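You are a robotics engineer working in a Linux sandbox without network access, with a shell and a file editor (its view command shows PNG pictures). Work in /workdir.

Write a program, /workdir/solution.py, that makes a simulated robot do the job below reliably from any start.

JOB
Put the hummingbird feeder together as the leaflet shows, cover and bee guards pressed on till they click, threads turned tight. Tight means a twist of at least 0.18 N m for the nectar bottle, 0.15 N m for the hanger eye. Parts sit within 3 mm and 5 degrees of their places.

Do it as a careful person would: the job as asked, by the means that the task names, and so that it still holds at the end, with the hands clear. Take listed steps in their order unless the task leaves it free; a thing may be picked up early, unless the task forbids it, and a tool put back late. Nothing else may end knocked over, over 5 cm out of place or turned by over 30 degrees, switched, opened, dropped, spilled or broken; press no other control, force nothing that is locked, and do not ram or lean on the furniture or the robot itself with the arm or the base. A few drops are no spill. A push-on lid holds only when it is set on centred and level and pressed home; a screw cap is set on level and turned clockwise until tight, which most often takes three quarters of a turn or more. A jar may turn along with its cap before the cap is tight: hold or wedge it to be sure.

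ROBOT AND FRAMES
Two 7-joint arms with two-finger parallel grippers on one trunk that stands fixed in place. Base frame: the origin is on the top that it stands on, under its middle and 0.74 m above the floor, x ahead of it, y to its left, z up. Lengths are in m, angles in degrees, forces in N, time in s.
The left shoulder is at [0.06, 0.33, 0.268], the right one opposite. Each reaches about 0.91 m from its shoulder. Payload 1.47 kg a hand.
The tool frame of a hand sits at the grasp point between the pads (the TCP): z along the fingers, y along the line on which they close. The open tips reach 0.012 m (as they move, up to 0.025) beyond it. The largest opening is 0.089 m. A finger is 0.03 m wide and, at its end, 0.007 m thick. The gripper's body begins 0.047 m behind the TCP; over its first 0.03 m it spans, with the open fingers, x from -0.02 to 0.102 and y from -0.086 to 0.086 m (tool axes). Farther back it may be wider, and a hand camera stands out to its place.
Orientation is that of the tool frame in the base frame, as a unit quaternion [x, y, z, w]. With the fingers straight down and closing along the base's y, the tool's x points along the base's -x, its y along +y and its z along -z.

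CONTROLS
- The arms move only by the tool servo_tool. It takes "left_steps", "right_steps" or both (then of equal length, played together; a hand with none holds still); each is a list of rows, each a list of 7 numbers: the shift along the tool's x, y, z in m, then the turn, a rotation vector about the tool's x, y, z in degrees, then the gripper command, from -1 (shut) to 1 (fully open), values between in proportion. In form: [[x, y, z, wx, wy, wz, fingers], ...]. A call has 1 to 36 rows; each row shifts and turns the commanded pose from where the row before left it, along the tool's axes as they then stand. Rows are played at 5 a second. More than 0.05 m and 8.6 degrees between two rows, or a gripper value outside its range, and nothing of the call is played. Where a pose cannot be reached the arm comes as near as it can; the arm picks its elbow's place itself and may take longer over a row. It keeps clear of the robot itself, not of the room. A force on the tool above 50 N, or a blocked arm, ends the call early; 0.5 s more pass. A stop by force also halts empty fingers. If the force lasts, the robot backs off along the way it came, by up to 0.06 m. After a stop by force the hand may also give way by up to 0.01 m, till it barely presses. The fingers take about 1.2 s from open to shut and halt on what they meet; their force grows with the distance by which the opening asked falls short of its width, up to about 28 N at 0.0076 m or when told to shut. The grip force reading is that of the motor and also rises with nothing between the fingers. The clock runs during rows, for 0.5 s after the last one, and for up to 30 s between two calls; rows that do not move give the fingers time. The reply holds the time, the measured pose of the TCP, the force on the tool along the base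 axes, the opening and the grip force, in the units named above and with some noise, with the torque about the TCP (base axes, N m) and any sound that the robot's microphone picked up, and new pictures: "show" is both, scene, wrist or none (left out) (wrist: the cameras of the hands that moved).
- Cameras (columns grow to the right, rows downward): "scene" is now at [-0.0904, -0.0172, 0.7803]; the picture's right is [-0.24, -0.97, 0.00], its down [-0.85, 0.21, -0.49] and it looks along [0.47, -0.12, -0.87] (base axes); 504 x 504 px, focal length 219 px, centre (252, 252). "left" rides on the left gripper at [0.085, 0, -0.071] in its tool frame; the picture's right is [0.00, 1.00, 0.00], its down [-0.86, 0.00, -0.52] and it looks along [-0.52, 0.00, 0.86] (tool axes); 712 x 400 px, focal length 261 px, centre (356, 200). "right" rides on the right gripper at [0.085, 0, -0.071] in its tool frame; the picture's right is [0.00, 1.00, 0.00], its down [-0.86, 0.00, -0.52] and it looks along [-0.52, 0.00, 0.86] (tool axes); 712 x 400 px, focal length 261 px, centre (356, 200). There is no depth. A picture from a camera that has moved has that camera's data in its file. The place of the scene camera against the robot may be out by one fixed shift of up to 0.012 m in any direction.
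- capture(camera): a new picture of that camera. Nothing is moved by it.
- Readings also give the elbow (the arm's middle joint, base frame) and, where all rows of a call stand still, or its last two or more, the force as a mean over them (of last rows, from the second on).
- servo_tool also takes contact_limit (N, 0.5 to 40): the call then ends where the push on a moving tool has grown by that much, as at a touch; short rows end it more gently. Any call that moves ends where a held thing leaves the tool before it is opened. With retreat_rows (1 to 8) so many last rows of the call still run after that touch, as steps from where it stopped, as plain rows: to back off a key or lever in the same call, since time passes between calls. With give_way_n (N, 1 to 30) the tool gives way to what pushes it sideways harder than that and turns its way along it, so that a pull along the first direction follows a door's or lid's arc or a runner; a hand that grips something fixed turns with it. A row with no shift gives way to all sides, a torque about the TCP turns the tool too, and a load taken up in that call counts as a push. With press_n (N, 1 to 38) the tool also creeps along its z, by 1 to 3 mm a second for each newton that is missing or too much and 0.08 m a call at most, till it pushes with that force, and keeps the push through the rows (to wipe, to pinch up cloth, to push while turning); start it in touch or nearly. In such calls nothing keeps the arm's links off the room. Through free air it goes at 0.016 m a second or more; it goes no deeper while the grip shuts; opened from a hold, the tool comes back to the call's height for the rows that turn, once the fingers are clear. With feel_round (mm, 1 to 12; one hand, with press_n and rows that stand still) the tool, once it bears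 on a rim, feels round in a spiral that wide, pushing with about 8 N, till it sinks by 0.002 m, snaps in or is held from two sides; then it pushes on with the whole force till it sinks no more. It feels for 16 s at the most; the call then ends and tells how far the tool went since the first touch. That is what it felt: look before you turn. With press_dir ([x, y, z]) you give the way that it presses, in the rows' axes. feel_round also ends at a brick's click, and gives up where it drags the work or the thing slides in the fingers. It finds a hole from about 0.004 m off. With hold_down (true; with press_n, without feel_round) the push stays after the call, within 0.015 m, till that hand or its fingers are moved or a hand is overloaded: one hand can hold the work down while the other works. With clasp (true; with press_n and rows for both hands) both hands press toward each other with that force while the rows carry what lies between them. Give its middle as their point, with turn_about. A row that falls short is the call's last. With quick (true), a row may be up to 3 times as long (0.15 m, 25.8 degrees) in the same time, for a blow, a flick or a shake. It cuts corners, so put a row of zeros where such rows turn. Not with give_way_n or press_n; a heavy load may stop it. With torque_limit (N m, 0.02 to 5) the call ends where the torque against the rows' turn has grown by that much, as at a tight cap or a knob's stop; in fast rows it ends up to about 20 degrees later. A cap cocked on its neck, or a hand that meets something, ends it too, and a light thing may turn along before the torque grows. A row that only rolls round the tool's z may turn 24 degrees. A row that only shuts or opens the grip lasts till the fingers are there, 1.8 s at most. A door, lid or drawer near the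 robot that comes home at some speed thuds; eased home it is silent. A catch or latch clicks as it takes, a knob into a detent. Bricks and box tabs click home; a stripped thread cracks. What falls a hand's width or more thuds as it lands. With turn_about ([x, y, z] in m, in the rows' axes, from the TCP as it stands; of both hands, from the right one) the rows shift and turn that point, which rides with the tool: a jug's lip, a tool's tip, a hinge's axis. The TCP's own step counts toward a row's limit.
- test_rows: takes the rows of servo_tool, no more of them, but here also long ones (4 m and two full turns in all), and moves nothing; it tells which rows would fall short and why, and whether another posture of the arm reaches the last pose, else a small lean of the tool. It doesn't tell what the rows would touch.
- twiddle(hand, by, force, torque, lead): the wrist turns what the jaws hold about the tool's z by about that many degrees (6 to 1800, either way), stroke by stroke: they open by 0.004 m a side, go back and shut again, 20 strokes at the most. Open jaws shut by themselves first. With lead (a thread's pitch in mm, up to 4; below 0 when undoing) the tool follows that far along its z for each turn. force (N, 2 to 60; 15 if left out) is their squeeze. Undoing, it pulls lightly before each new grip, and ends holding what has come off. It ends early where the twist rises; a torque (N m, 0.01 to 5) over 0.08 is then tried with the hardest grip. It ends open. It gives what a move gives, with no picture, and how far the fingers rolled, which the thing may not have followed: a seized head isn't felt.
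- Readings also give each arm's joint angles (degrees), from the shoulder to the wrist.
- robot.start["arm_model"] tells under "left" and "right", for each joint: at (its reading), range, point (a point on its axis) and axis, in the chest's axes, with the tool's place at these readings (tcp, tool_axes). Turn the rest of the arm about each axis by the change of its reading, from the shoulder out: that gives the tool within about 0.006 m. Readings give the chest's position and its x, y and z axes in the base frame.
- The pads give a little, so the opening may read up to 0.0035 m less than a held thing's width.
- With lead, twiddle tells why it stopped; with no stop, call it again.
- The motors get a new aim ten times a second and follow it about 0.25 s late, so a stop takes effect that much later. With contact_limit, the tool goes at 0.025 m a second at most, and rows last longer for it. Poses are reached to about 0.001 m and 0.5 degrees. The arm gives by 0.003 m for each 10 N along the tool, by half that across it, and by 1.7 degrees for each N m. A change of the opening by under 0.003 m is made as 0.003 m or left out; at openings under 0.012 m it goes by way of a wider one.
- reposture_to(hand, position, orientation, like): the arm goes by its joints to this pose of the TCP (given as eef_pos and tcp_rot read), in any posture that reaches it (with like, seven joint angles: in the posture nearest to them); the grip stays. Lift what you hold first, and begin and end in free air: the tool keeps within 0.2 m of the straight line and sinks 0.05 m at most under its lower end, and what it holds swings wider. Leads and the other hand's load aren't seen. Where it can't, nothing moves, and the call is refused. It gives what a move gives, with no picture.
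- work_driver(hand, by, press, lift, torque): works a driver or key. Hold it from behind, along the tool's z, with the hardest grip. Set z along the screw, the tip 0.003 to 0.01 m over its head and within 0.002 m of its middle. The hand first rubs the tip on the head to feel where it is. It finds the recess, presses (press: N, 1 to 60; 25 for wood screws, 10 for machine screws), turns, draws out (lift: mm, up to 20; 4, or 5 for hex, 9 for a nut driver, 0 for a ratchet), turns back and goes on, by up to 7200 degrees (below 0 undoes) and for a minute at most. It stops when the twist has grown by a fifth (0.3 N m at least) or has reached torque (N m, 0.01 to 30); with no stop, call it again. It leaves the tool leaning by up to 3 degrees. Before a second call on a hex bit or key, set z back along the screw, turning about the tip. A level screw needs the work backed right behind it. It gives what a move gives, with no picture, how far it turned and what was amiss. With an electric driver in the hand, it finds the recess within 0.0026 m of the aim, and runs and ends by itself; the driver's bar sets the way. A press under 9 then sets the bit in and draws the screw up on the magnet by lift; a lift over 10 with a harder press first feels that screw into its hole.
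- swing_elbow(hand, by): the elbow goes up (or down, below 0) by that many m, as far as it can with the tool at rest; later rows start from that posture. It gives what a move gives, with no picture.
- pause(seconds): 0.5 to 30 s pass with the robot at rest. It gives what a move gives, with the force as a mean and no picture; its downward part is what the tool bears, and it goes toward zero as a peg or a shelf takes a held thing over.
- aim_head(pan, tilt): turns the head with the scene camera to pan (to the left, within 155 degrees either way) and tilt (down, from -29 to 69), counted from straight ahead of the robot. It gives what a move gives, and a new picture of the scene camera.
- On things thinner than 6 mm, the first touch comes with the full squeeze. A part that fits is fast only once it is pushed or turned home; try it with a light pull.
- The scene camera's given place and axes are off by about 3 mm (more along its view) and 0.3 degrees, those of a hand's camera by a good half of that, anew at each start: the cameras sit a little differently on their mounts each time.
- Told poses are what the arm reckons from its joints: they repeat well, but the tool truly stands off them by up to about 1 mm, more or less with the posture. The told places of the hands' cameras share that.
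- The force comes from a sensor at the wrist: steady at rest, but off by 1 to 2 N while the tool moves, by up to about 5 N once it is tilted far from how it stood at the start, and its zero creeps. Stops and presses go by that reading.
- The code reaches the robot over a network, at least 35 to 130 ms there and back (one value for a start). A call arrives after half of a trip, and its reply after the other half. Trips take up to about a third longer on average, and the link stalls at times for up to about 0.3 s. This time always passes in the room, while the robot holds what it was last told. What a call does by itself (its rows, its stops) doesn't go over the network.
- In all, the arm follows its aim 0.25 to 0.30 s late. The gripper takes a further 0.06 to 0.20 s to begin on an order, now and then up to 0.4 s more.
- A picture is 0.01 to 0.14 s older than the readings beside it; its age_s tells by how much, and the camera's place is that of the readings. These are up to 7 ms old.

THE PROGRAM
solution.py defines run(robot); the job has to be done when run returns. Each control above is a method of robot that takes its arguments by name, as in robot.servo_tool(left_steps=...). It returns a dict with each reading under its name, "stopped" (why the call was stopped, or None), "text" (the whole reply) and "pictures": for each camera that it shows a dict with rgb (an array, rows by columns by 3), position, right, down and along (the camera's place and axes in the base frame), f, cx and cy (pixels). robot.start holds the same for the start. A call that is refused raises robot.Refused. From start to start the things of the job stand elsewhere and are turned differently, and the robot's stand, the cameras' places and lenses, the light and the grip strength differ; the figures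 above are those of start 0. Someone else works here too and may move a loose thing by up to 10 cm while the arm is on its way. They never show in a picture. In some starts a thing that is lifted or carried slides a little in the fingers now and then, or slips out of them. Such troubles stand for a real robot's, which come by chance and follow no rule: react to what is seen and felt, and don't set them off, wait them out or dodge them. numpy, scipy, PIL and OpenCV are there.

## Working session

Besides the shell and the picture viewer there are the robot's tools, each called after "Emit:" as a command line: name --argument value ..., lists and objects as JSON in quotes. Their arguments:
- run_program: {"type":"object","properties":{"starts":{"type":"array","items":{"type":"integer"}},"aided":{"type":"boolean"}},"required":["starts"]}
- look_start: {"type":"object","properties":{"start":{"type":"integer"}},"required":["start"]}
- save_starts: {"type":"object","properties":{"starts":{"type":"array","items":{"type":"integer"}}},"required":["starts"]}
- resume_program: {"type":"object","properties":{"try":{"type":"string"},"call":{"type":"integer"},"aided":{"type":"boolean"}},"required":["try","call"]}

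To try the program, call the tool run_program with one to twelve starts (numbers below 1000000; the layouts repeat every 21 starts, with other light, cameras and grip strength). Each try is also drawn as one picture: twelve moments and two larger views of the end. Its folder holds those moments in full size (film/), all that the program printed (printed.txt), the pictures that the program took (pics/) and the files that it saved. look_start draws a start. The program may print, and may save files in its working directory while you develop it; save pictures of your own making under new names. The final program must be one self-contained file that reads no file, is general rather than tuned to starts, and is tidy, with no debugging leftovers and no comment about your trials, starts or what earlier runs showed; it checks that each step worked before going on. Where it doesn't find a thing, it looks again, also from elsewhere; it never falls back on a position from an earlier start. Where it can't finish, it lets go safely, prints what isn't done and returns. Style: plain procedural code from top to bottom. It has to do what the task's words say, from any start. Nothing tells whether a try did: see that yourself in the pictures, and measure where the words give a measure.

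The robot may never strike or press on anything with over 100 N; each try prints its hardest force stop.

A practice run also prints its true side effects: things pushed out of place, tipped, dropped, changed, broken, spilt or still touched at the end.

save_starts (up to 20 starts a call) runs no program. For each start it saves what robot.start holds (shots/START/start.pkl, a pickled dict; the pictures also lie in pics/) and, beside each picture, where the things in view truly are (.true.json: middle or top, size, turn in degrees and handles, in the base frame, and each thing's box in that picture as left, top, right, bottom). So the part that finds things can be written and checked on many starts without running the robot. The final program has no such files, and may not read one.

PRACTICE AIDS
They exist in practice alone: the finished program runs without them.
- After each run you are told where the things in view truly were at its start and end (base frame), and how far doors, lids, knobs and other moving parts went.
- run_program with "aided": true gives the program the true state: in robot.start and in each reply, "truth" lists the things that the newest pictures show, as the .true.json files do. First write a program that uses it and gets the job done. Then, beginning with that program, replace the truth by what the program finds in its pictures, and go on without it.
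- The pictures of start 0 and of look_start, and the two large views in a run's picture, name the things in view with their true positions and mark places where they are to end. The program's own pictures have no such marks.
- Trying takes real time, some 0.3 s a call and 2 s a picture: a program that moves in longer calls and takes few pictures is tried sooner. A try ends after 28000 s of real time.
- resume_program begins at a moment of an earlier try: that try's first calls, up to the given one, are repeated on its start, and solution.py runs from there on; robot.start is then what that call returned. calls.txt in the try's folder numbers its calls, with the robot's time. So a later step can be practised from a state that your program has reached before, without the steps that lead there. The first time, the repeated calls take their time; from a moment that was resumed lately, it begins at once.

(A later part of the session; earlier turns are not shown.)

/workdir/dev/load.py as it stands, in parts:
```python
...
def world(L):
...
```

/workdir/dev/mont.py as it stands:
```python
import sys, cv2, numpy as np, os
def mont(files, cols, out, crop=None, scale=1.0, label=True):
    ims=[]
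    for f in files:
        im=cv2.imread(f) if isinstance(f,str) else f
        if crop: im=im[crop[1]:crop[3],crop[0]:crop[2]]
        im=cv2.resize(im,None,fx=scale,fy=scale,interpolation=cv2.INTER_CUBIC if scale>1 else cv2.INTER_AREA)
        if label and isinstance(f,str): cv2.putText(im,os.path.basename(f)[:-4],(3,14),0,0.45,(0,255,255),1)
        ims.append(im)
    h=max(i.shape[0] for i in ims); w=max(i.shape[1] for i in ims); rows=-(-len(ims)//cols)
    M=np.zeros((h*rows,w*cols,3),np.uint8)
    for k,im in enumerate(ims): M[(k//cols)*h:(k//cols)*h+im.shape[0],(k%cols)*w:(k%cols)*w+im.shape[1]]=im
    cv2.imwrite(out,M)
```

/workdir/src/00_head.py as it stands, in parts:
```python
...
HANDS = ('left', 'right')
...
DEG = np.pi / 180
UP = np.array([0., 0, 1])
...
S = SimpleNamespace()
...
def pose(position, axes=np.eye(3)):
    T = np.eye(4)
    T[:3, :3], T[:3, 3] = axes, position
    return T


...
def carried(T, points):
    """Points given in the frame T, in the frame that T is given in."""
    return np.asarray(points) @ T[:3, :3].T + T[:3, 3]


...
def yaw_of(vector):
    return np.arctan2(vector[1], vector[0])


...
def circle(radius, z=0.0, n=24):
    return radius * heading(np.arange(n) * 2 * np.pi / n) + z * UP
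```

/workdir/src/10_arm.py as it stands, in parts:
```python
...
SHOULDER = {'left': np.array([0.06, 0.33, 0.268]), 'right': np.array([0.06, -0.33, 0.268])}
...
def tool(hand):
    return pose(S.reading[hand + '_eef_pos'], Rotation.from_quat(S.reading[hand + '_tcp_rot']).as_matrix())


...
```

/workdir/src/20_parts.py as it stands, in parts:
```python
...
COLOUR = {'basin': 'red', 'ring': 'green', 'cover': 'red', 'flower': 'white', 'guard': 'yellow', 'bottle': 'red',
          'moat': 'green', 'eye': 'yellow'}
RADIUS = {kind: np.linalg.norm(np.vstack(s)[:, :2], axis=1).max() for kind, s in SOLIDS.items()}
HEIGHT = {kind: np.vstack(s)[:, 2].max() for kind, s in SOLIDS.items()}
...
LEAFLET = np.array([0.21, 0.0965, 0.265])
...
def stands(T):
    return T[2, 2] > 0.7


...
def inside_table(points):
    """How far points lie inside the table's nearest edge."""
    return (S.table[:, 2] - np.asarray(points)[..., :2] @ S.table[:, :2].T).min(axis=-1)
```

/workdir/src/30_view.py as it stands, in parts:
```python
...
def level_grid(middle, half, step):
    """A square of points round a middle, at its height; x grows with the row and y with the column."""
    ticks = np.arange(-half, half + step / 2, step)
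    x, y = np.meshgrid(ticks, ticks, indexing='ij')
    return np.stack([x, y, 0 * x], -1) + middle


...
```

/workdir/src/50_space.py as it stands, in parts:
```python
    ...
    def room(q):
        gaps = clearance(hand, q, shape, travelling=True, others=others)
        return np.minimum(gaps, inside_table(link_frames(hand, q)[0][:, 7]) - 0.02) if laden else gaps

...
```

```bash
cd /workdir; cat src/70_work* dev/harness.py dev/ed.py src/build.sh dev/lg.sh dev/load.py
```

```text
# ---------------------------------------------------------------- picking up and setting down

def replace(thing, T):
    """Puts a measured pose in the list of things."""
    exact = SimpleNamespace(kind=thing.kind, pose=T, trust=9999, misses=thing.misses)
    forget(thing)
    enter(exact)
    return exact


def examine(view, thing):
    """A thing as a close picture shows it, at its place or near there."""
    kind, middle = thing.kind, middle_of(thing.kind, thing.pose)
    near = sorted((flat_distance(middle_of(kind, new.pose), middle), k) for k, new in enumerate(view.sightings)
                  if new.kind == kind)
    starts = [thing.pose] + [view.sightings[k].pose for apart, k in near[:1] if apart < 0.13]
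    fits = [measure(view, kind, T, 0.006) for T in starts]
    S.log('examine', kind, [(T[:2, 3] / MM, fit, shows(view, kind, T)) for T, fit in fits])  # dev
    T, fit = max(fits, key=lambda found: found[1] * (shows(view, kind, found[0]) > 0.3))
    if fit > 0.25 and shows(view, kind, T) > 0.3:
        return replace(thing, T)
    thing.misses += 1
    if thing.misses > 1 or not near or near[0][0] > 0.03:
        forget(thing)
    raise Setback(f'the {kind} is not where it was')


def pick_up(thing, plan):
    hand, kind, grip = plan.hand, thing.kind, plan.stops[2]
    set_fingers(hand, WIDE_OPEN)
    travel(hand, plan.postures)
    for looks_left in (3, 2, 1, 0):
        thing = examine(look(hand), thing)
        grip = min((option.tool for option in grip_options(kind, thing.pose, [plan.lean])),
                   key=lambda T: np.abs((T - grip) * [1, 1, 1, 5]).sum())
        here = plan_pick(hand, thing, grip, joints(hand))
        if here is None:
            raise Setback(f'the {kind} needs another grip')
        make_room(hand, here.postures)
        _, looking, over, _, lifted = here.stops
        if is_at(hand, looking, 0.012, 20 * DEG) or not looks_left:
            break
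        go(hand, looking)
    approach, width = grip_numbers(kind, thing.pose)[:2]
    thing.misses += 1
    go(hand, over, width=approach, rest=1)
    blocked = move(hand, grip, step=0.004, contact_limit=5)
    if blocked and tool(hand)[2, 3] > grip[2, 3] + 0.002:
        thing.trust = 0
        raise Setback(f'the fingers came down on something at the {kind}')
    set_fingers(hand, 0)
    S.check('gripped', thing)  # dev
    if abs(opening(hand) - width) > 0.0035:
        missed, thing.trust = opening(hand), 0
        set_fingers(hand, approach)
        raise Setback(f'the grip on the {kind} is {missed / MM:.0f} mm wide')
    S.held = load_for(hand, thing, tool(hand))
    S.held.misses = thing.misses
    forget(thing)
    go(hand, shifted(S.aim[hand], 0.012 * UP), step=0.006)
    go(hand, lifted, step=0.025)
    if kind in ('ring', 'basin'):
        examine_load(look(hand))


def examine_load(view):
    """Notes how the held part hangs; gives whether it still sits as it was gripped."""
    load = S.held
    found, fit = measure_load(view, load)
    shift = (found - load.pose)[:3, 3]
    S.log('load', load.kind, shift / MM, Rotation.from_matrix(found[:3, :3] @ load.pose[:3, :3].T).as_rotvec() / DEG, fit)  # dev
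    S.check('load', load)  # dev
    if load.kind in ('ring', 'basin'):
        if fit > 0.3:
            load.pose = found
        return True
    if load.kind in ('flower', 'guard') and fit > 0.15 and np.linalg.norm(shift) < 1.5 * MM:
        load.pose = shifted(load.pose, shift * [0, 1, 0])
    return True


def release(hand, opened):
    S.held = None
    set_fingers(hand, opened)


def set_down(takers, erect):
    """Sets the held part on a free place of the table."""
    load, hand = S.held, S.held.hand
    plan = plan_setting_down(load, tool(hand)[:3, 3], takers, erect=erect)
    if plan is None:
        raise Setback(f'no place to set the {load.kind} down')
    travel(hand, plan.postures)
    examine_load(look(hand))
    end = plan.place @ np.linalg.inv(load.pose)
    go(hand, shifted(end, 0.02 * UP), step=0.025)
    if not move(hand, shifted(end, 0.003 * UP), step=0.002, contact_limit=3):
        move(hand, shifted(end, -0.008 * UP), step=0.001, contact_limit=3)
    release(hand, load.width + 0.018)
    enter(SimpleNamespace(kind=load.kind, pose=plan.place, trust=2000, misses=0))
    S.check('set down', load)  # dev
    go(hand, shifted(S.aim[hand], 0.12 * UP), step=0.025)


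def shift(thing, takers):
    """Stands a thing up, or brings it to where one of the takers can grip it from above."""
    plan = plan_moving(thing, takers)
    if plan is None:
        thing.misses += 1
        raise Setback(f'the {thing.kind} is out of reach')
    pick_up(thing, plan)
    S.shifts += 1
    set_down(takers, plan.erect)


def fetch(kind, ports):
    """Gets a part into a hand that can mount it, gripped from above."""
    for _ in range(5):
        feeder = find('basin')
        takers = serving_costs(kind, feeder, ports)
        if not takers:
            raise Setback(f'the feeder is out of reach for the {kind}')
        thing = find(kind)
        for plan in pick_plans(thing, takers, [0])[:8] if stands(thing.pose) else []:
            if any(plan_mounting(plan.load, feeder, port) for port in ports):
                pick_up(thing, plan)
                return
        shift(thing, takers)
    raise Setback(f'the {kind} cannot be gripped from above')


# ---------------------------------------------------------------- mounting

FEEL_OFFSETS = np.vstack([np.zeros(3), circle(1, 0, 6)[[0, 3, 1, 4, 2, 5]], circle(1.9, 0, 10)])
FEEL_STEP = {'ring': 2.5, 'cover': 2, 'flower': 1.1, 'guard': 1.1, 'bottle': 1.3, 'moat': 1.1, 'eye': 1.5}
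CLICK_FORCE = {'cover': (28, 37), 'guard': (20, 28)}
TIGHT = {'bottle': 0.18, 'eye': 0.15}


def examine_feeder(view, kind, port=None):
    """The feeder as a close picture shows it."""
    feeder = find('basin')
    yaw, sightings = S.feeder_yaw, [new.pose for new in view.sightings if new.kind == 'basin']
    for T in [feeder.pose] + sightings:
        T = measure_feeder(view, upright(T[:3, 3], yaw), kind, port)
        if T is not None:
            S.feeder_yaw = yaw_of(T[:3, 0])
            for other in known('basin'):
                forget(other)
            S.check('feeder', T)  # dev
            return replace(feeder, T)
    feeder.misses, feeder.trust = feeder.misses + 1, 0
    return None


def free_ports(kind):
    if kind not in ('flower', 'guard'):
        return [0]
    taken = [round(yaw_of(T[:3, 3]) / FIFTH) % 5 for name, T in S.mounted if name == kind]
    return [port for port in range(5) if port not in taken]


def bring_to_feeder():
    """Carries the held part to the feeder and measures its place there; gives the feeder and the part's seat."""
    load, hand = S.held, S.held.hand
    for _ in range(4):
        before = find('basin')
        before.pose = upright(before.pose[:3, 3], S.feeder_yaw)
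        plans = {port: plan_mounting(load, before, port, joints(hand)) for port in free_ports(load.kind)}
        plans = {port: plan for port, plan in plans.items() if plan}
        if not plans:
            raise Setback(f'the {load.kind} cannot be mounted with this grip')
        port = min(plans, key=lambda k: plans[k].cost)
        travel(hand, plans[port].postures)
        view = look(hand)
        if not examine_load(view):
            raise Setback(f'the {load.kind} slid in the fingers')
        feeder = examine_feeder(view, load.kind, port)
        if feeder is None:
            notice(scene_view(yaw_of(before.pose[:3, 3]) / DEG * 0.8))
            continue
        change = feeder.pose @ np.linalg.inv(before.pose)
        if flat_distance(feeder.pose[:3, 3], before.pose[:3, 3]) < 0.012 and abs(yaw_of(change[:3, 0])) < 8 * DEG:
            return feeder, change @ plans[port].seat
    raise Setback('the feeder cannot be made out')


def underside(hand):
    """The height of the held part's underside."""
    return (tool(hand) @ S.held.pose)[2, 3]


def insert(hand, kind, seat):
    """Lowers the held part over or into its mate, feeling round for the way in where it is stopped."""
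    end, entry = seat @ np.linalg.inv(S.held.pose), ENTRY[kind] - SEAT[kind]
    over = shifted(end, (entry + 0.025) * UP)
    go(hand, raised(S.aim[hand], over[2, 3]))
    go(hand, raised(over, S.aim[hand][2, 3] - 0.03), step=0.025)
    for offset in FEEL_OFFSETS * FEEL_STEP[kind] * MM:
        T = shifted(end, end[:3, :3] @ offset * [1, 1, 0])
        move(hand, shifted(T, (entry + 0.0025) * UP), step=0.004, rest=1, contact_limit=4)
        S.check('hover', seat)  # dev
        if move(hand, shifted(T, (entry - 0.006) * UP), step=0.0006, contact_limit=2.5):
            S.log('touch at', underside(hand) / MM)  # dev
            press(hand, 5, 5)
            S.log('pressed to', underside(hand) / MM)  # dev
        if underside(hand) < ENTRY[kind] - 0.0045:
            return
        press(hand, 1, 2)
        move(hand, shifted(S.aim[hand], 0.004 * UP), step=0.004)
    raise Setback(f'the {kind} does not go on')


def lower_home(hand, kind):
    """Lets a part that has gone in slide down as far as it goes lightly."""
    left = underside(hand) - SEAT[kind]
    if not move(hand, shifted(S.aim[hand], -(left + 0.002) * UP), step=0.001, contact_limit=3) or left > 0.002:
        press(hand, 4, 4)
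    S.log('home at', underside(hand) / MM)  # dev


def click_home(hand, kind, clicks):
    for force in CLICK_FORCE[kind]:
        if S.clicks == clicks:
            press(hand, force, 7)
            S.log('click?', force, S.clicks - clicks, underside(hand) / MM, S.reading[hand + '_wrist_force'])  # dev
    return S.clicks > clicks


def twist(hand):
    return S.reading[hand + '_ft_torque'][2]


def roll(hand, angle, **options):
    return move(hand, S.aim[hand] @ upright([0, 0, 0], angle * DEG), **options)


def screw_tight(hand, kind, idle):
    """Turns the held part down its thread in half turns, pressing so that the feeder does not turn along."""
    load, start = S.held, tool(hand)
    for _ in range(12):
        stopped = roll(hand, 90, turn=12 * DEG, press_n=8, torque_limit=0.08)
        stopped = stopped or roll(hand, 90, turn=12 * DEG, press_n=8, torque_limit=0.08)
        S.log('stroke', stopped, underside(hand) / MM, twist(hand) - idle, joints(hand) / DEG)  # dev
        if stopped:
            break
        press(hand, 1, 2)
        release(hand, GRIPS[kind][0] * MM)
        back = pose(S.aim[hand][:3, 3], start[:3, :3])
        roll(hand, -90, turn=22 * DEG)
        go(hand, back, turn=22 * DEG)
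        set_fingers(hand, 0)
        S.held = load
        check_hold(hand)
    reached = 0
    for force in (25,) * 7 + (36,) * 5:
        roll(hand, 3, rest=3, press_n=force)
        reached = max(reached, twist(hand) - idle)
        S.log('tighten', force, twist(hand) - idle, underside(hand) / MM)  # dev
        if reached > 1.5 * TIGHT[kind]:
            break
    return reached > 1.15 * TIGHT[kind]


def put_on():
    """Mounts the held part, lets go of it and checks in a picture that it is in its place."""
    hand, kind, width = S.held.hand, S.held.kind, S.held.width
    feeder, seat = bring_to_feeder()
    clicks, idle = S.clicks, twist(hand)
    insert(hand, kind, seat)
    lower_home(hand, kind)
    if kind in CLICK_FORCE:
        done = click_home(hand, kind, clicks)
    elif kind in TIGHT:
        done = screw_tight(hand, kind, idle)
    else:
        done = underside(hand) < SEAT[kind] + 0.003
    press(hand, 1, 4)
    if not done:
        raise Setback(f'the {kind} did not go home')
    release(hand, width + (0.008 if kind in ('guard', 'cover', 'ring') else 0.012))
    S.mounted.append((kind, np.linalg.inv(feeder.pose) @ seat))
    go(hand, shifted(S.aim[hand], 0.06 * UP), step=0.02)
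    S.check('mounted', kind)  # dev
    if kind == 'ring':
        S.feeder_yaw = yaw_of(seat[:3, 0])
    view = look(hand)
    S.log('shows', kind, shows(view, kind, seat))  # dev


# ---------------------------------------------------------------- the job

ORDER = ['ring', 'cover'] + ['flower'] * 5 + ['guard'] * 5 + ['bottle', 'moat', 'eye']


def recover():
    """After a setback: lifts the hands clear and puts down what is held."""
    for hand in HANDS:
        rise_clear(hand)
    if S.held is not None:
        set_down([S.held.hand], S.held.pose[2, 2] < -0.2)


def persist(step, tries=10):
    """Does a step, beginning it again after each setback; gives whether it was done."""
    for attempt in range(tries):
        try:
            if attempt:
                recover()
            step()
            return True
        except (Setback, S.robot.Refused) as trouble:
            print(f'Setback: {trouble}.')
    return False


def place_basin():
    basin = find('basin')
    if not workable(basin) and plan_moving(basin, HANDS):
        shift(basin, HANDS)


def mount(kind):
    fetch(kind, free_ports(kind))
    put_on()


def run(robot):
    vars(S).update(
        robot=robot, reading=robot.start, clicks=0, shifts=0, last_hand='right', feeder_yaw=0.0,
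        things=[], mounted=[], held=None, leaflet=None, fingers=dict.fromkeys(HANDS, 1.0),
        table=np.array([[1, 0, 0.3], [0, 1, 0.25], [-1, 0, 0.15], [0, -1, 0.25]]),
        table_colour=dict.fromkeys(HANDS + ('scene',), np.full(3, 120.)),
        mount=dict.fromkeys(HANDS, CAMERA_MOUNT), mountings={hand: [] for hand in HANDS},
        upright={hand: upright_postures(hand) for hand in HANDS})
    S.aim = {hand: tool(hand) for hand in HANDS}
    if persist(survey, 2):
        persist(place_basin, 4)
        for kind in ORDER:
            S.shifts = 0
            if not persist(lambda: mount(kind)):
                break
    left_over = ORDER[len(S.mounted):]
    print('Not done: ' + ', '.join(left_over) if left_over else 'The feeder is assembled.')


# ================================================================ development harness
import pickle, copy, time, traceback, os
_SHORT={'feeder basin':'basin','perch ring':'ring','feeder flower':'flower','ant moat':'moat','feeder cover':'cover','bee guard':'guard','nectar bottle':'bottle','hanger eye':'eye','leaflet':'leaflet'}
_LOG=open('log.txt','w'); _SNAP=[]; _TR={'list':[]}; _N={'pic':0,'call':0}
def _fmt(x):
    if isinstance(x,np.ndarray): return np.array2string(x,precision=1 if np.abs(x).max(initial=0)>9 else 2,suppress_small=True,max_line_width=200,separator=',').replace(' ','')
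    if isinstance(x,(float,np.floating)): return '%.3g'%x if abs(x)<10 else '%.1f'%x
    if isinstance(x,(list,tuple)): return '('+' '.join(map(_fmt,x))+')'
    return str(x)
def _log(*a):
    print('%6.1f c%d p%d'%(S.reading['t'],_N['call'],_N['pic']),*map(_fmt,a),file=_LOG,flush=True)
def _near(kind,p):
    c=[t for t in _TR['list'] if _SHORT.get(t['name'])==kind]
    return min(c,key=lambda t:np.linalg.norm(np.array(t['centre'])-p)) if c else None
def _check(what,x):
    if what in('gripped',): _log(what,x.kind,'w',opening(S.last_hand)/MM,'tcp',tool(S.last_hand)[:3,3]/MM,'F',S.reading[S.last_hand+'_grasp_force'])
    if what=='load':
        p=middle_of(x.kind,tool(x.hand)@x.pose); t=_near(x.kind,p)
        if t: _log('   true-believed load (tool axes)',(np.array(t['centre'])-p)@tool(x.hand)[:3,:3]/MM,'tilt',t.get('tilt'))
    if what=='feeder':
        t=_near('basin',x[:3,3]); c=_near('cover',x[:3,3])
        if t: _log('   true-believed feeder',(np.array(t['centre'])-x[:3,3])[:2]/MM, 'cover' ,c and (np.array(c['centre'])-x[:3,3])[:2]/MM, c and wrapped((c['yaw']+90)*DEG-yaw_of(x[:3,0]),FIFTH)/DEG)
    if what=='hover':
        h=S.held.hand; _log('hover err',((tool(h)@S.held.pose)-x)[:2,3]/MM)
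S.log=_log; S.check=_check
class _Robot:
    def __init__(self,r): self.r=r; self.start=r.start; self.Refused=r.Refused
    def __getattr__(self,n):
        f=getattr(self.r,n)
        def call(**k):
            _N['call']+=1; out=f(**k)
            if out.get('truth') is not None and out.get('pictures'): _TR['list']=out['truth']
            if out.get('stopped') and 'as was asked' not in out['stopped'] and 'amount asked' not in out['stopped']: _log('STOP',n,out['stopped'])
            if S.held is not None and 'left_gripper_width' in out:
                w=out[S.held.hand+'_gripper_width']
                if abs(w-_N.get('w',w))>0.0008 and _N.get('id')==id(S.held): _log('WIDTH',n,_N['w']/MM,w/MM)
                _N['w']=w; _N['id']=id(S.held)
            for l in out.get('text','').split('\n'):
                if 'heard' in l or 'short' in l: _log('TEXT',l[:200])
            for cam,p in (out.get('pictures') or {}).items():
                _N['pic']+=1; p['_n']=_N['pic']
                rd={a:b for a,b in (out if 't' in out and 'left_eef_pos' in out else S.reading).items() if a not in('pictures','text','truth')}
                st={a:copy.deepcopy(b) for a,b in vars(S).items() if a not in('robot','log','check','reading','upright','cells')}
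                _SNAP.append(dict(n=_N['pic'],call=_N['call'],cam=cam,pic={a:b for a,b in p.items() if a!='rgb'},reading=rd,state=st,truth=out.get('truth')))
            return out
        return call
def _wrap(name,show):
    f=globals()[name]
    def g(*a,**k):
        _log('>',name,*show(*a,**k)); t0=time.process_time()
        try: return f(*a,**k)
        except Setback as e:
            if not getattr(e,'told',0): _log('SETBACK',e); e.told=1
            raise
    globals()[name]=g
_wrap('pick_up',lambda t,p:(t.kind,t.pose[:2,3],p.hand,'lean',p.lean,'cost',p.cost,p.postures[0]/DEG))
_wrap('set_down',lambda t,e:(list(t),e)); _wrap('put_on',lambda:(S.held.kind,S.held.hand)); _wrap('search',lambda k:(k,)); _wrap('mount',lambda k:(k,'=========',[(t.kind[:2],*np.round(t.pose[:2,3]*100).astype(int).tolist()) for t in S.things] if not S.mounted else '')); _wrap('recover',lambda:()); _wrap('shift',lambda t,h:(t.kind,))
_wrap('follow',lambda h,p:(h,len(p)-1,p[-1]/DEG))
_run=run
def run(robot):
    t0=time.process_time()
    try: _run(_Robot(robot))
    except Exception:
        print(traceback.format_exc()[-1500:]); print(traceback.format_exc(),file=_LOG)
    _log('END cpu',time.process_time()-t0); print('t',S.reading['t'],'calls',_N['call'],'pics',_N['pic'],'cpu %.0f'%(time.process_time()-t0))
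    pickle.dump(_SNAP,open('snap.pkl','wb'))
import glob
def rep(old,new,n=1):
    hits=[f for f in sorted(glob.glob('/workdir/src/[0-9]*.py'))+['/workdir/dev/harness.py'] if old in open(f).read()]
    assert len(hits)==1,(hits,old[:70])
    s=open(hits[0]).read(); assert s.count(old)==n,(s.count(old),old[:70])
    open(hits[0],'w').write(s.replace(old,new))
def fn(name,new):
    """replace a whole top-level function"""
    import re
    for f in sorted(glob.glob('/workdir/src/[0-9]*.py')):
        s=open(f).read(); m=re.search(r'^def %s\(.*?(?=^\n\n\S|\Z)'%name,s,re.S|re.M)
        if m:
            tail=s[m.end():]
            body=new.strip('\n')+'\n' if new.strip() else ''
            if not body: tail=tail[2:]
            elif not tail: body+='\n\n'
            open(f,'w').write(s[:m.start()]+body+tail); return
    assert 0,name
#!/bin/bash
cd /workdir
if [ "$1" = dev ]; then cat src/[0-9]*.py dev/harness.py $2 > solution.py; else cat src/[0-9]*.py | grep -v '  # dev$' > solution.py; fi
python -m py_compile solution.py && wc -l solution.py
#!/bin/bash
# lg.sh run from to
f=$(ls -d /workdir/runs/$1* | head -1)/log.txt
awk -v a=${2:-0} -v b=${3:-99999} '$1>=a && $1<=b' $f | grep -v -E "${4:-hover err|believed feeder|dots fit|feeder outline|> recover|TEXT heard: snap}" | cut -c1-${5:-170} | sed 's/  */ /g'
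import glob, sys
sys.path.insert(0,'/workdir/dev')
for _f in sorted(glob.glob('/workdir/src/[0-9]*.py')): exec(compile(open(_f).read(),_f,'exec'))
from data import TRUTH, views as rawviews
from mont import mont
import time, pickle
np.set_printoptions(precision=3,suppress=True,linewidth=170)
def blank():
    S.mount={h:CAMERA_MOUNT for h in HANDS}; S.log=lambda *a: None; S.shifts=0; S.mountings={h:[] for h in HANDS}; S.cells=level_grid(np.zeros(3),1.2,0.025).reshape(-1,3); S.seen=np.zeros(len(S.cells),bool); S.leaflet=None; S.things=[]; S.mounted=[]; S.held=None
    S.table=np.array([[1,0,0.3],[0,1,0.25],[-1,0,0.15],[0,-1,0.25]]); S.table_colour={c:np.full(3,120.) for c in ('scene',)+HANDS}
def getviews(L,idx):
    out=[]; V=rawviews(L)
    for i in idx:
        c,r,t=V[i]; S.reading=r; out.append(read_view(c['name'],c))
    return out
def world(L):
    ROOM=pickle.load(open('/workdir/tmp/room.pkl','rb')); blank(); S.table,S.leaflet=ROOM[L]; S.reading=rawviews(L)[8][1]
    for t in TRUTH[L]:
        k=t['kind']; y=t['yaw']*DEG
        if k=='leaflet': S.leaflet=upright(np.r_[t['p'][:2],0],y); continue
        T=lying(k,t['p'],y-(np.pi/2 if k=='eye' else np.pi)) if k in('eye','bottle') else upright(np.r_[t['p'][:2],0],y+{'flower':54,'ring':90,'cover':90}.get(k,0)*DEG)
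        S.things.append(SimpleNamespace(kind=k,pose=T,trust=100,misses=0))
    sp=np.vstack([standing_spheres(h,joints(h)) for h in HANDS])
    S.walls=np.maximum(S.table[:,2]+WALL_GAP,(sp[:,:2]@S.table[:,:2].T+sp[:,3:]).max(0)+0.005)
    S.cells=S.cells[inside_table(S.cells)>0.01]; S.seen=np.ones(len(S.cells),bool)
    S.upright={h:upright_postures(h) for h in HANDS}
```

```bash
cd /workdir; cat dev/data.py dev/snap.py dev/t_room.py; cat > dev/t.py <<'EOF'
from load import *
ROOM=pickle.load(open('/workdir/tmp/room.pkl','rb'))
for L in range(21):
    t,lf=ROOM[L]
    size=t[:2,2]+t[2:,2]
    d=t[:,2]-t[:,:2]@lf[:2,3]
    k=np.argmin(np.where(np.tile(size,2)<1.1,d,9))
    print(L,'size',size,'d',t[:,2],'yaw %.0f'%(yaw_of(t[0])/DEG),'wall',k,'leaflet to edges',d,'leaflet facing',(lf[:2,1]@t[k,:2]).round(2))
EOF
cd dev; python t.py; ls ../runs
```

```text
import pickle, glob, json, numpy as np
def rundir(L): return glob.glob(f'/workdir/runs/01[56]_start{42+L}')[0]
def views(L):
    out=[]
    for f in sorted(glob.glob(rundir(L)+'/p0*.pkl')):
        c,r,t=pickle.load(open(f,'rb')); c={k:(np.array(v) if k in('position','right','down','along') else v) for k,v in c.items()}
        c['name']=f.split('_')[-1][:-4]; out.append((c,r,t))
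    return out
SHORT={'feeder basin':'basin','perch ring':'ring','feeder flower':'flower','ant moat':'moat','feeder cover':'cover','bee guard':'guard','nectar bottle':'bottle','hanger eye':'eye','leaflet':'leaflet'}
if __name__=='__main__':
    T={}
    for L in range(21):
        al=[t for c,r,tt in views(L) for t in (tt or [])]
        for s in (L,L+21):
            for f in glob.glob(f'/workdir/shots/{s}/pics/*.true.json'):
                j=json.load(open(f)); al+= j if isinstance(j,list) else j['things']
        u=[]
        for t in al:
            if not any(t['name']==v['name'] and np.linalg.norm(np.array(t['centre'])-v['centre'])<0.01 for v in u): u.append(t)
        T[L]=[dict(kind=SHORT[t['name']],p=np.array(t['centre']),yaw=t['yaw'],size=t['size']) for t in u]
        print(L,len(u),[(t['p'][:2].tolist(),t['yaw'],t['size']) for t in T[L] if t['kind']=='leaflet'])
    pickle.dump(T,open('/workdir/tmp/truth.pkl','wb'))
else:
    TRUTH=pickle.load(open('/workdir/tmp/truth.pkl','rb'))
exec(open('/workdir/dev/load.py').read())
import copy, os
_C={}
def snaps(run):
    run=sorted(glob.glob('/workdir/runs/%s*'%run))[0] if not os.path.isdir(run) else run
    if run not in _C: _C[run]=pickle.load(open(run+'/snap.pkl','rb'))
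    return run,_C[run]
def png(run,n):
    run,s=snaps(run); return sorted(glob.glob(run+'/pics/*.png'),key=lambda f:int(os.path.basename(f).split('_')[0]))[-len(s):][n-1]
def restore(run,n,log=False):
    r,s=snaps(run); x=s[n-1]; up=getattr(S,'upright',None); blank()
    vars(S).update(copy.deepcopy(x['state'])); S.reading=x['reading']
    S.cells=level_grid(np.zeros(3),1.2,0.025).reshape(-1,3); S.cells=S.cells[inside_table(S.cells)>0.01]
    if len(S.seen)!=len(S.cells): S.seen=np.zeros(len(S.cells),bool)
    S.log=(lambda *a: print(*a)) if log else (lambda *a:None); S.check=lambda *a:None
    S.upright=up or {h:upright_postures(h) for h in HANDS}
    pic=dict(x['pic']); pic['rgb']=cv2.imread(png(run,n))[...,::-1].copy()
    v=read_view(x['cam'],pic); v.raw=pic['rgb']; v.truth=x['truth']
    return v
exec(open('/workdir/dev/load.py').read())
ims=[]; ROOM={}
for L in range(21):
    blank(); t0=time.time(); V=getviews(L,(0,3,4,5)); t1=time.time()
    S.table=find_table(V); t2=time.time(); V=getviews(L,(0,1,2,3,4,5,6,7,8)); lf=find_leaflet(V); t3=time.time()
    t=[t for t in TRUTH[L] if t['kind']=='leaflet']
    e=((lf[:2,3]-t[0]['p'][:2])*1000,np.degrees(wrapped(yaw_of(lf[:3,0])-t[0]['yaw']*DEG))) if t else None
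    print(L,np.degrees(yaw_of(S.table[0])).round(1),S.table[:,2],S.table[:2,2]+S.table[2:,2],e,'%.1f %.1f %.1f'%(t1-t0,t2-t1,t3-t2))
    ROOM[L]=(S.table,lf)
    grid=level_grid(np.array([0.2,0,0]),1.1,0.008)
    v=np.clip(sum(paper_votes(v,grid) for v in V)/3,-1,1); im=cv2.cvtColor((128+v*120).astype(np.uint8),cv2.COLOR_GRAY2BGR)
    im[np.abs(inside_table(grid))<0.005]=(0,0,255); F=leaflet_faces(lf); im[np.abs((grid@F[:,:3].T+F[:,3]).max(-1))<0.004]=(0,255,0)
    ims.append(im[::-1,::-1].copy())
mont(ims,7,'/workdir/tmp/m.png'); pickle.dump(ROOM,open('/workdir/tmp/room.pkl','wb'))
0 size [1.49 0.84] d [1.245 0.435 0.245 0.405] yaw 0 wall 1 leaflet to edges [0.961 0.304 0.529 0.536] leaflet facing 1.0
1 size [0.83 1.48] d [0.355 0.385 0.475 1.095] yaw 45 wall 2 leaflet to edges [0.639 1.226 0.191 0.254] leaflet facing 0.87
2 size [1.49 0.84] d [1.145 0.415 0.345 0.425] yaw 0 wall 3 leaflet to edges [0.441 0.565 1.049 0.275] leaflet facing 1.0
3 size [0.84 1.48] d [0.585 0.305 0.255 1.175] yaw 45 wall 0 leaflet to edges [0.197 0.617 0.643 0.863] leaflet facing 0.99
4 size [0.83 1.49] d [0.395 0.455 0.435 1.035] yaw 45 wall 2 leaflet to edges [0.551 1.021 0.279 0.469] leaflet facing 1.0
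5 size [0.85 1.51] d [0.465 0.345 0.385 1.165] yaw 45 wall 2 leaflet to edges [0.628 0.933 0.222 0.577] leaflet facing 0.97
6 size [0.83 1.49] d [0.405 0.405 0.425 1.085] yaw 45 wall 2 leaflet to edges [0.519 1.027 0.311 0.463] leaflet facing 1.0
7 size [0.84 1.48] d [0.355 0.395 0.485 1.085] yaw 45 wall 2 leaflet to edges [0.524 1.018 0.316 0.462] leaflet facing 1.0
8 size [1.49 0.84] d [1.145 0.405 0.345 0.435] yaw 0 wall 3 leaflet to edges [0.564 0.616 0.926 0.224] leaflet facing 0.98
9 size [1.48 0.83] d [1.125 0.395 0.355 0.435] yaw 0 wall 3 leaflet to edges [0.455 0.564 1.025 0.266] leaflet facing 0.99
10 size [1.49 0.83] d [1.045 0.395 0.445 0.435] yaw 0 wall 3 leaflet to edges [0.536 0.53  0.954 0.3  ] leaflet facing 1.0
11 size [1.48 0.84] d [1.225 0.435 0.255 0.405] yaw 0 wall 1 leaflet to edges [0.86  0.295 0.62  0.545] leaflet facing 1.0
12 size [0.85 1.5 ] d [0.455 0.895 0.395 0.605] yaw 0 wall 2 leaflet to edges [0.63 0.92 0.22 0.58] leaflet facing 1.0
13 size [0.84 1.49] d [0.455 0.385 0.385 1.105] yaw 45 wall 2 leaflet to edges [0.55  1.025 0.29  0.465] leaflet facing 0.99
14 size [0.84 1.5 ] d [0.445 0.345 0.395 1.155] yaw 45 wall 2 leaflet to edges [0.538 0.995 0.302 0.505] leaflet facing 1.0
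15 size [0.84 1.48] d [0.355 0.385 0.485 1.095] yaw 45 wall 2 leaflet to edges [0.535 1.019 0.305 0.461] leaflet facing 0.96
16 size [0.84 1.44] d [0.405 0.495 0.435 0.945] yaw 0 wall 2 leaflet to edges [0.559 0.928 0.281 0.512] leaflet facing 1.0
17 size [0.83 1.49] d [0.445 0.395 0.385 1.095] yaw 45 wall 2 leaflet to edges [0.537 0.961 0.293 0.529] leaflet facing 1.0
18 size [0.85 1.5 ] d [0.465 0.395 0.385 1.105] yaw 45 wall 2 leaflet to edges [0.604 0.993 0.246 0.507] leaflet facing 0.96
19 size [0.84 1.48] d [0.455 0.405 0.385 1.075] yaw 46 wall 2 leaflet to edges [0.527 1.041 0.313 0.439] leaflet facing 1.0
20 size [0.84 1.5 ] d [0.355 0.405 0.485 1.095] yaw 45 wall 2 leaflet to edges [0.613 0.995 0.227 0.505] leaflet facing 0.99
002_start1
004_start0
005_start14
006_start14
007_start14
008_start14
009_start14
010_start14
011_start14
012_start14
013_start14
014_start5
015_start42
015_start43
015_start44
015_start45
015_start46
015_start47
015_start48
015_start49
015_start50
015_start51
015_start52
016_start53
016_start54
016_start55
016_start56
016_start57
016_start58
016_start59
016_start60
016_start61
016_start62
017_start77
018_start77
019_start84
019_start85
019_start86
019_start87
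019_start88
019_start89
019_start90
019_start91
019_start92
019_start93
019_start94
019_start95
020_start92
021_start92
```

```bash
cd /workdir; ls runs/019_start94 | head; cat > dev/t.py <<'EOF'
from load import *
ims=[]
for L in range(21):
    world(L)
    sc=200; im=np.full((330,330,3),255,np.uint8)
    def px(p): return (int(165-p[1]*130),int(190-p[0]*130))
    g=level_grid(np.zeros(3),1.5,0.004).reshape(-1,3); 
    for p in g[np.abs(inside_table(g))<0.003]: cv2.circle(im,px(p),0,(0,0,0))
    c=carried(S.leaflet,np.array([[1,1,0],[1,-1,0],[-1,-1,0],[-1,1,0]])*LEAFLET); cv2.polylines(im,[np.array([px(p) for p in c])],True,(200,0,0))
    for t in S.things:
        col={'red':(0,0,255),'green':(0,160,0),'white':(150,150,150),'yellow':(0,200,220)}[COLOUR[t.kind]]
        if stands(t.pose): cv2.circle(im,px(t.pose[:3,3]),max(2,int(RADIUS[t.kind]*130)),col,1 if t.kind in('ring','cover') else -1)
        else: cv2.line(im,px(t.pose[:3,3]),px(carried(t.pose,HEIGHT[t.kind]*UP)),col,max(2,int(RADIUS[t.kind]*260)))
    for h in HANDS: cv2.circle(im,px(SHOULDER[h]),9,(0,0,0),1); cv2.drawMarker(im,px(tool(h)[:3,3]),(0,0,0),0,6)
    cv2.circle(im,px([0,0]),6,(0,0,0),1); cv2.putText(im,str(L),(3,14),0,0.5,(0,0,0)); ims.append(im)
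mont(ims,6,'/workdir/tmp/m.png')
EOF
cd dev; python t.py
```

```text
calls.txt
film
film.png
log.txt
pics
printed.txt
snap.pkl
solution.py
```

View /workdir/tmp/m.png

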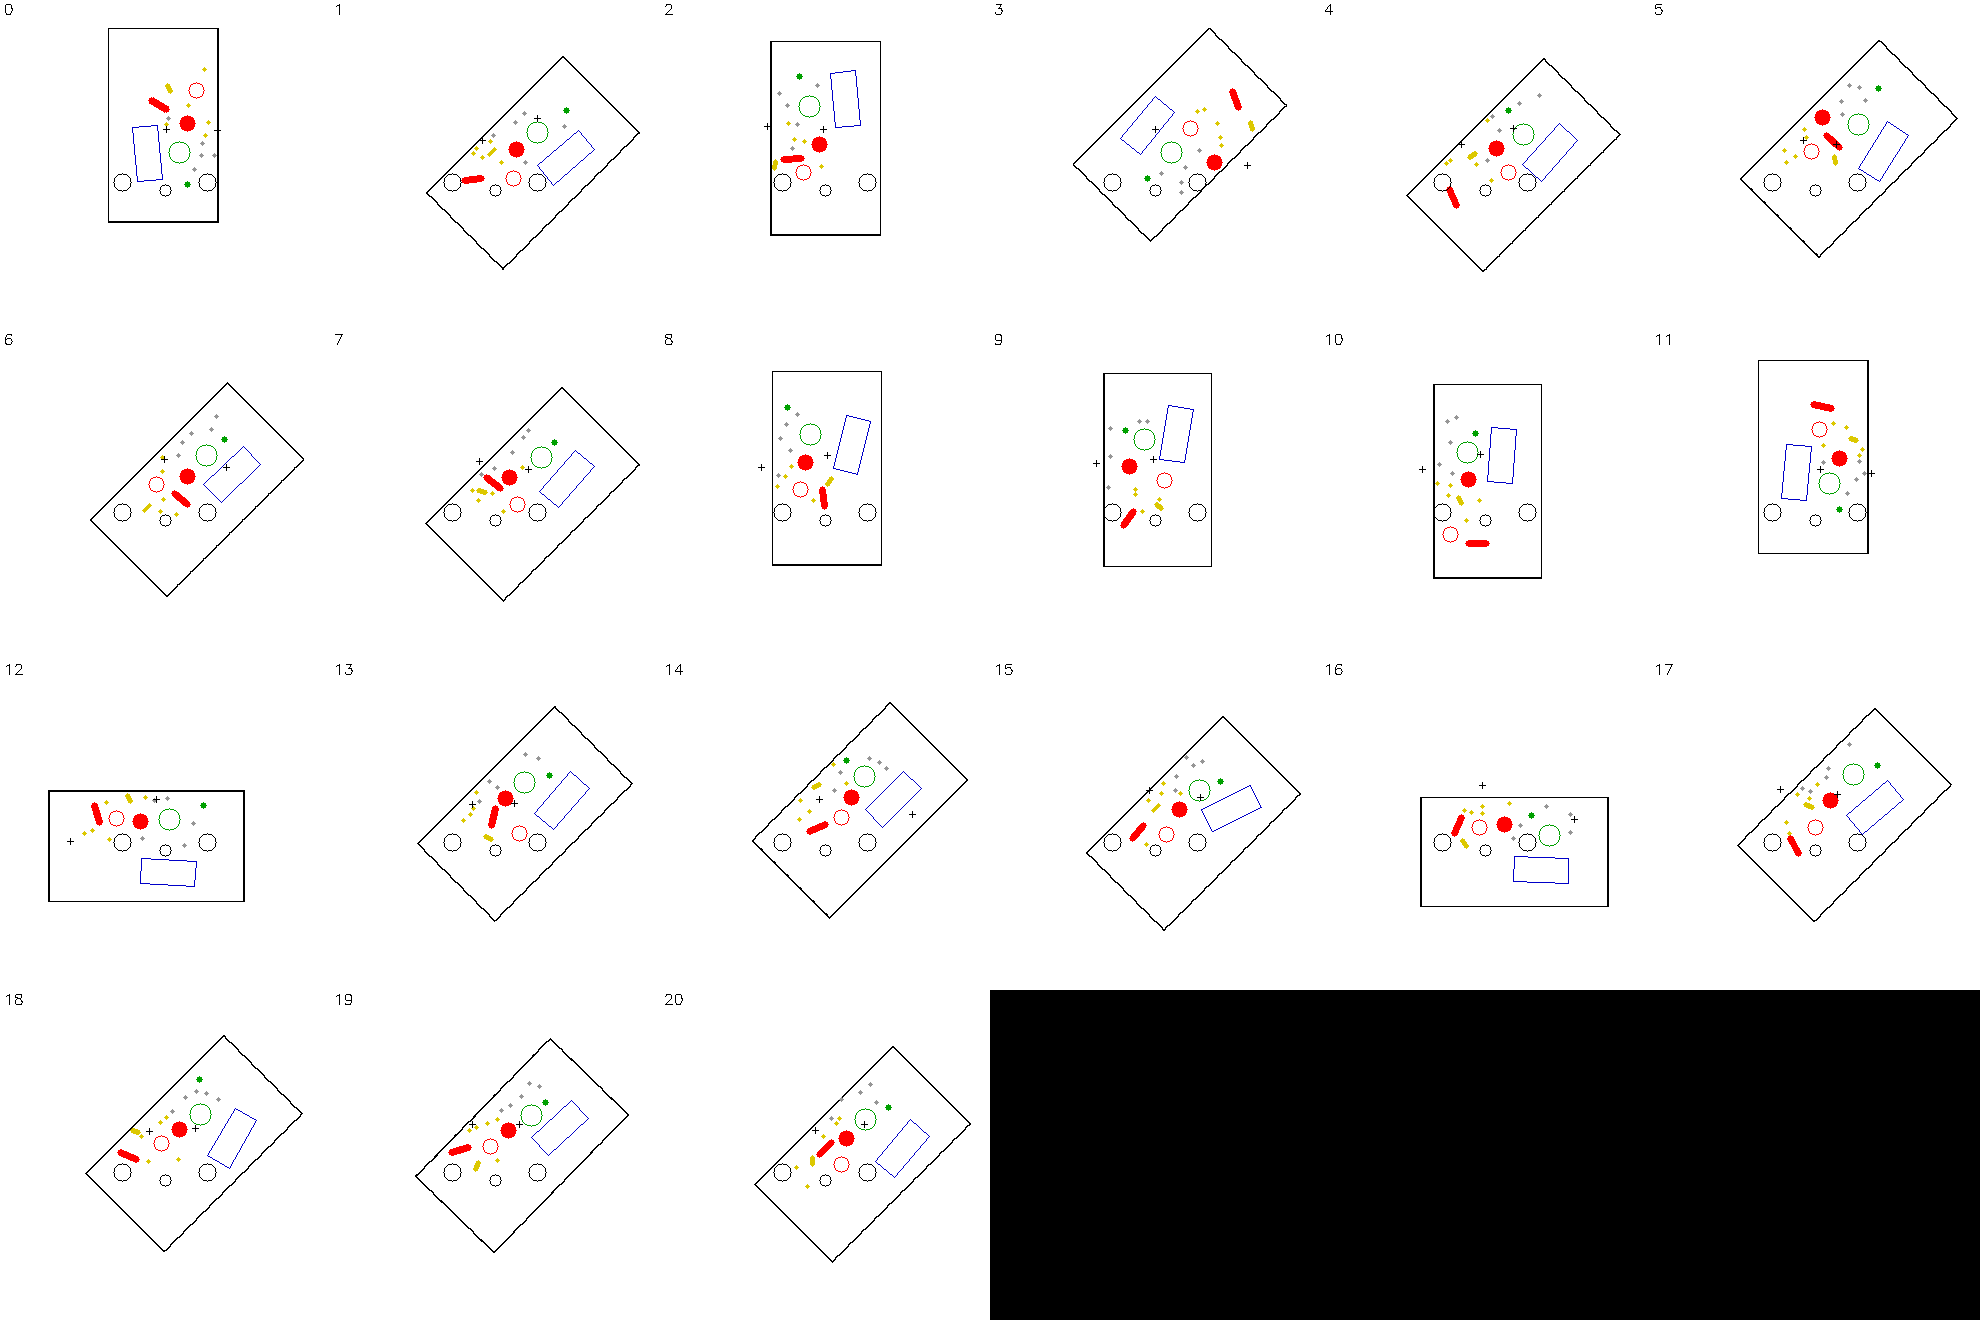

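```bash
cd /workdir; ls runs/019_start94/film; ls runs/019_start94/pics | head -40 | tr '\n' ' '; cat > dev/t.py <<'EOF'
from load import *
ims=[]
for L in (10,0,8,4,12,3):
    V=rawviews(L)
    for i in (3,4):
        ims.append(V[i][0]['rgb'][...,::-1].copy())
mont(ims,4,'/workdir/tmp/m.png')
EOF
cd dev; python t.py
```

```text
00_0s.png
01_6s.png
02_13s.png
03_32s.png
04_47s.png
05_64s.png
06_88s.png
07_102s.png
08_114s.png
09_137s.png
10_158s.png
11_176s.png
000_left.json 000_left.png 000_right.json 000_right.png 000_scene.json 000_scene.png 001_scene.json 001_scene.png 002_scene.json 002_scene.png 003_scene.json 003_scene.png 005_left.json 005_left.png 007_right.json 007_right.png 008_scene.json 008_scene.png 011_right.json 011_right.png 015_right.json 015_right.png 018_right.json 018_right.png 019_scene.json 019_scene.png 024_right.json 024_right.png 032_right.json 032_right.png 036_right.json 036_right.png 050_right.json 050_right.png 062_right.json 062_right.png 070_right.json 070_right.png 079_right.json 079_right.png 
```

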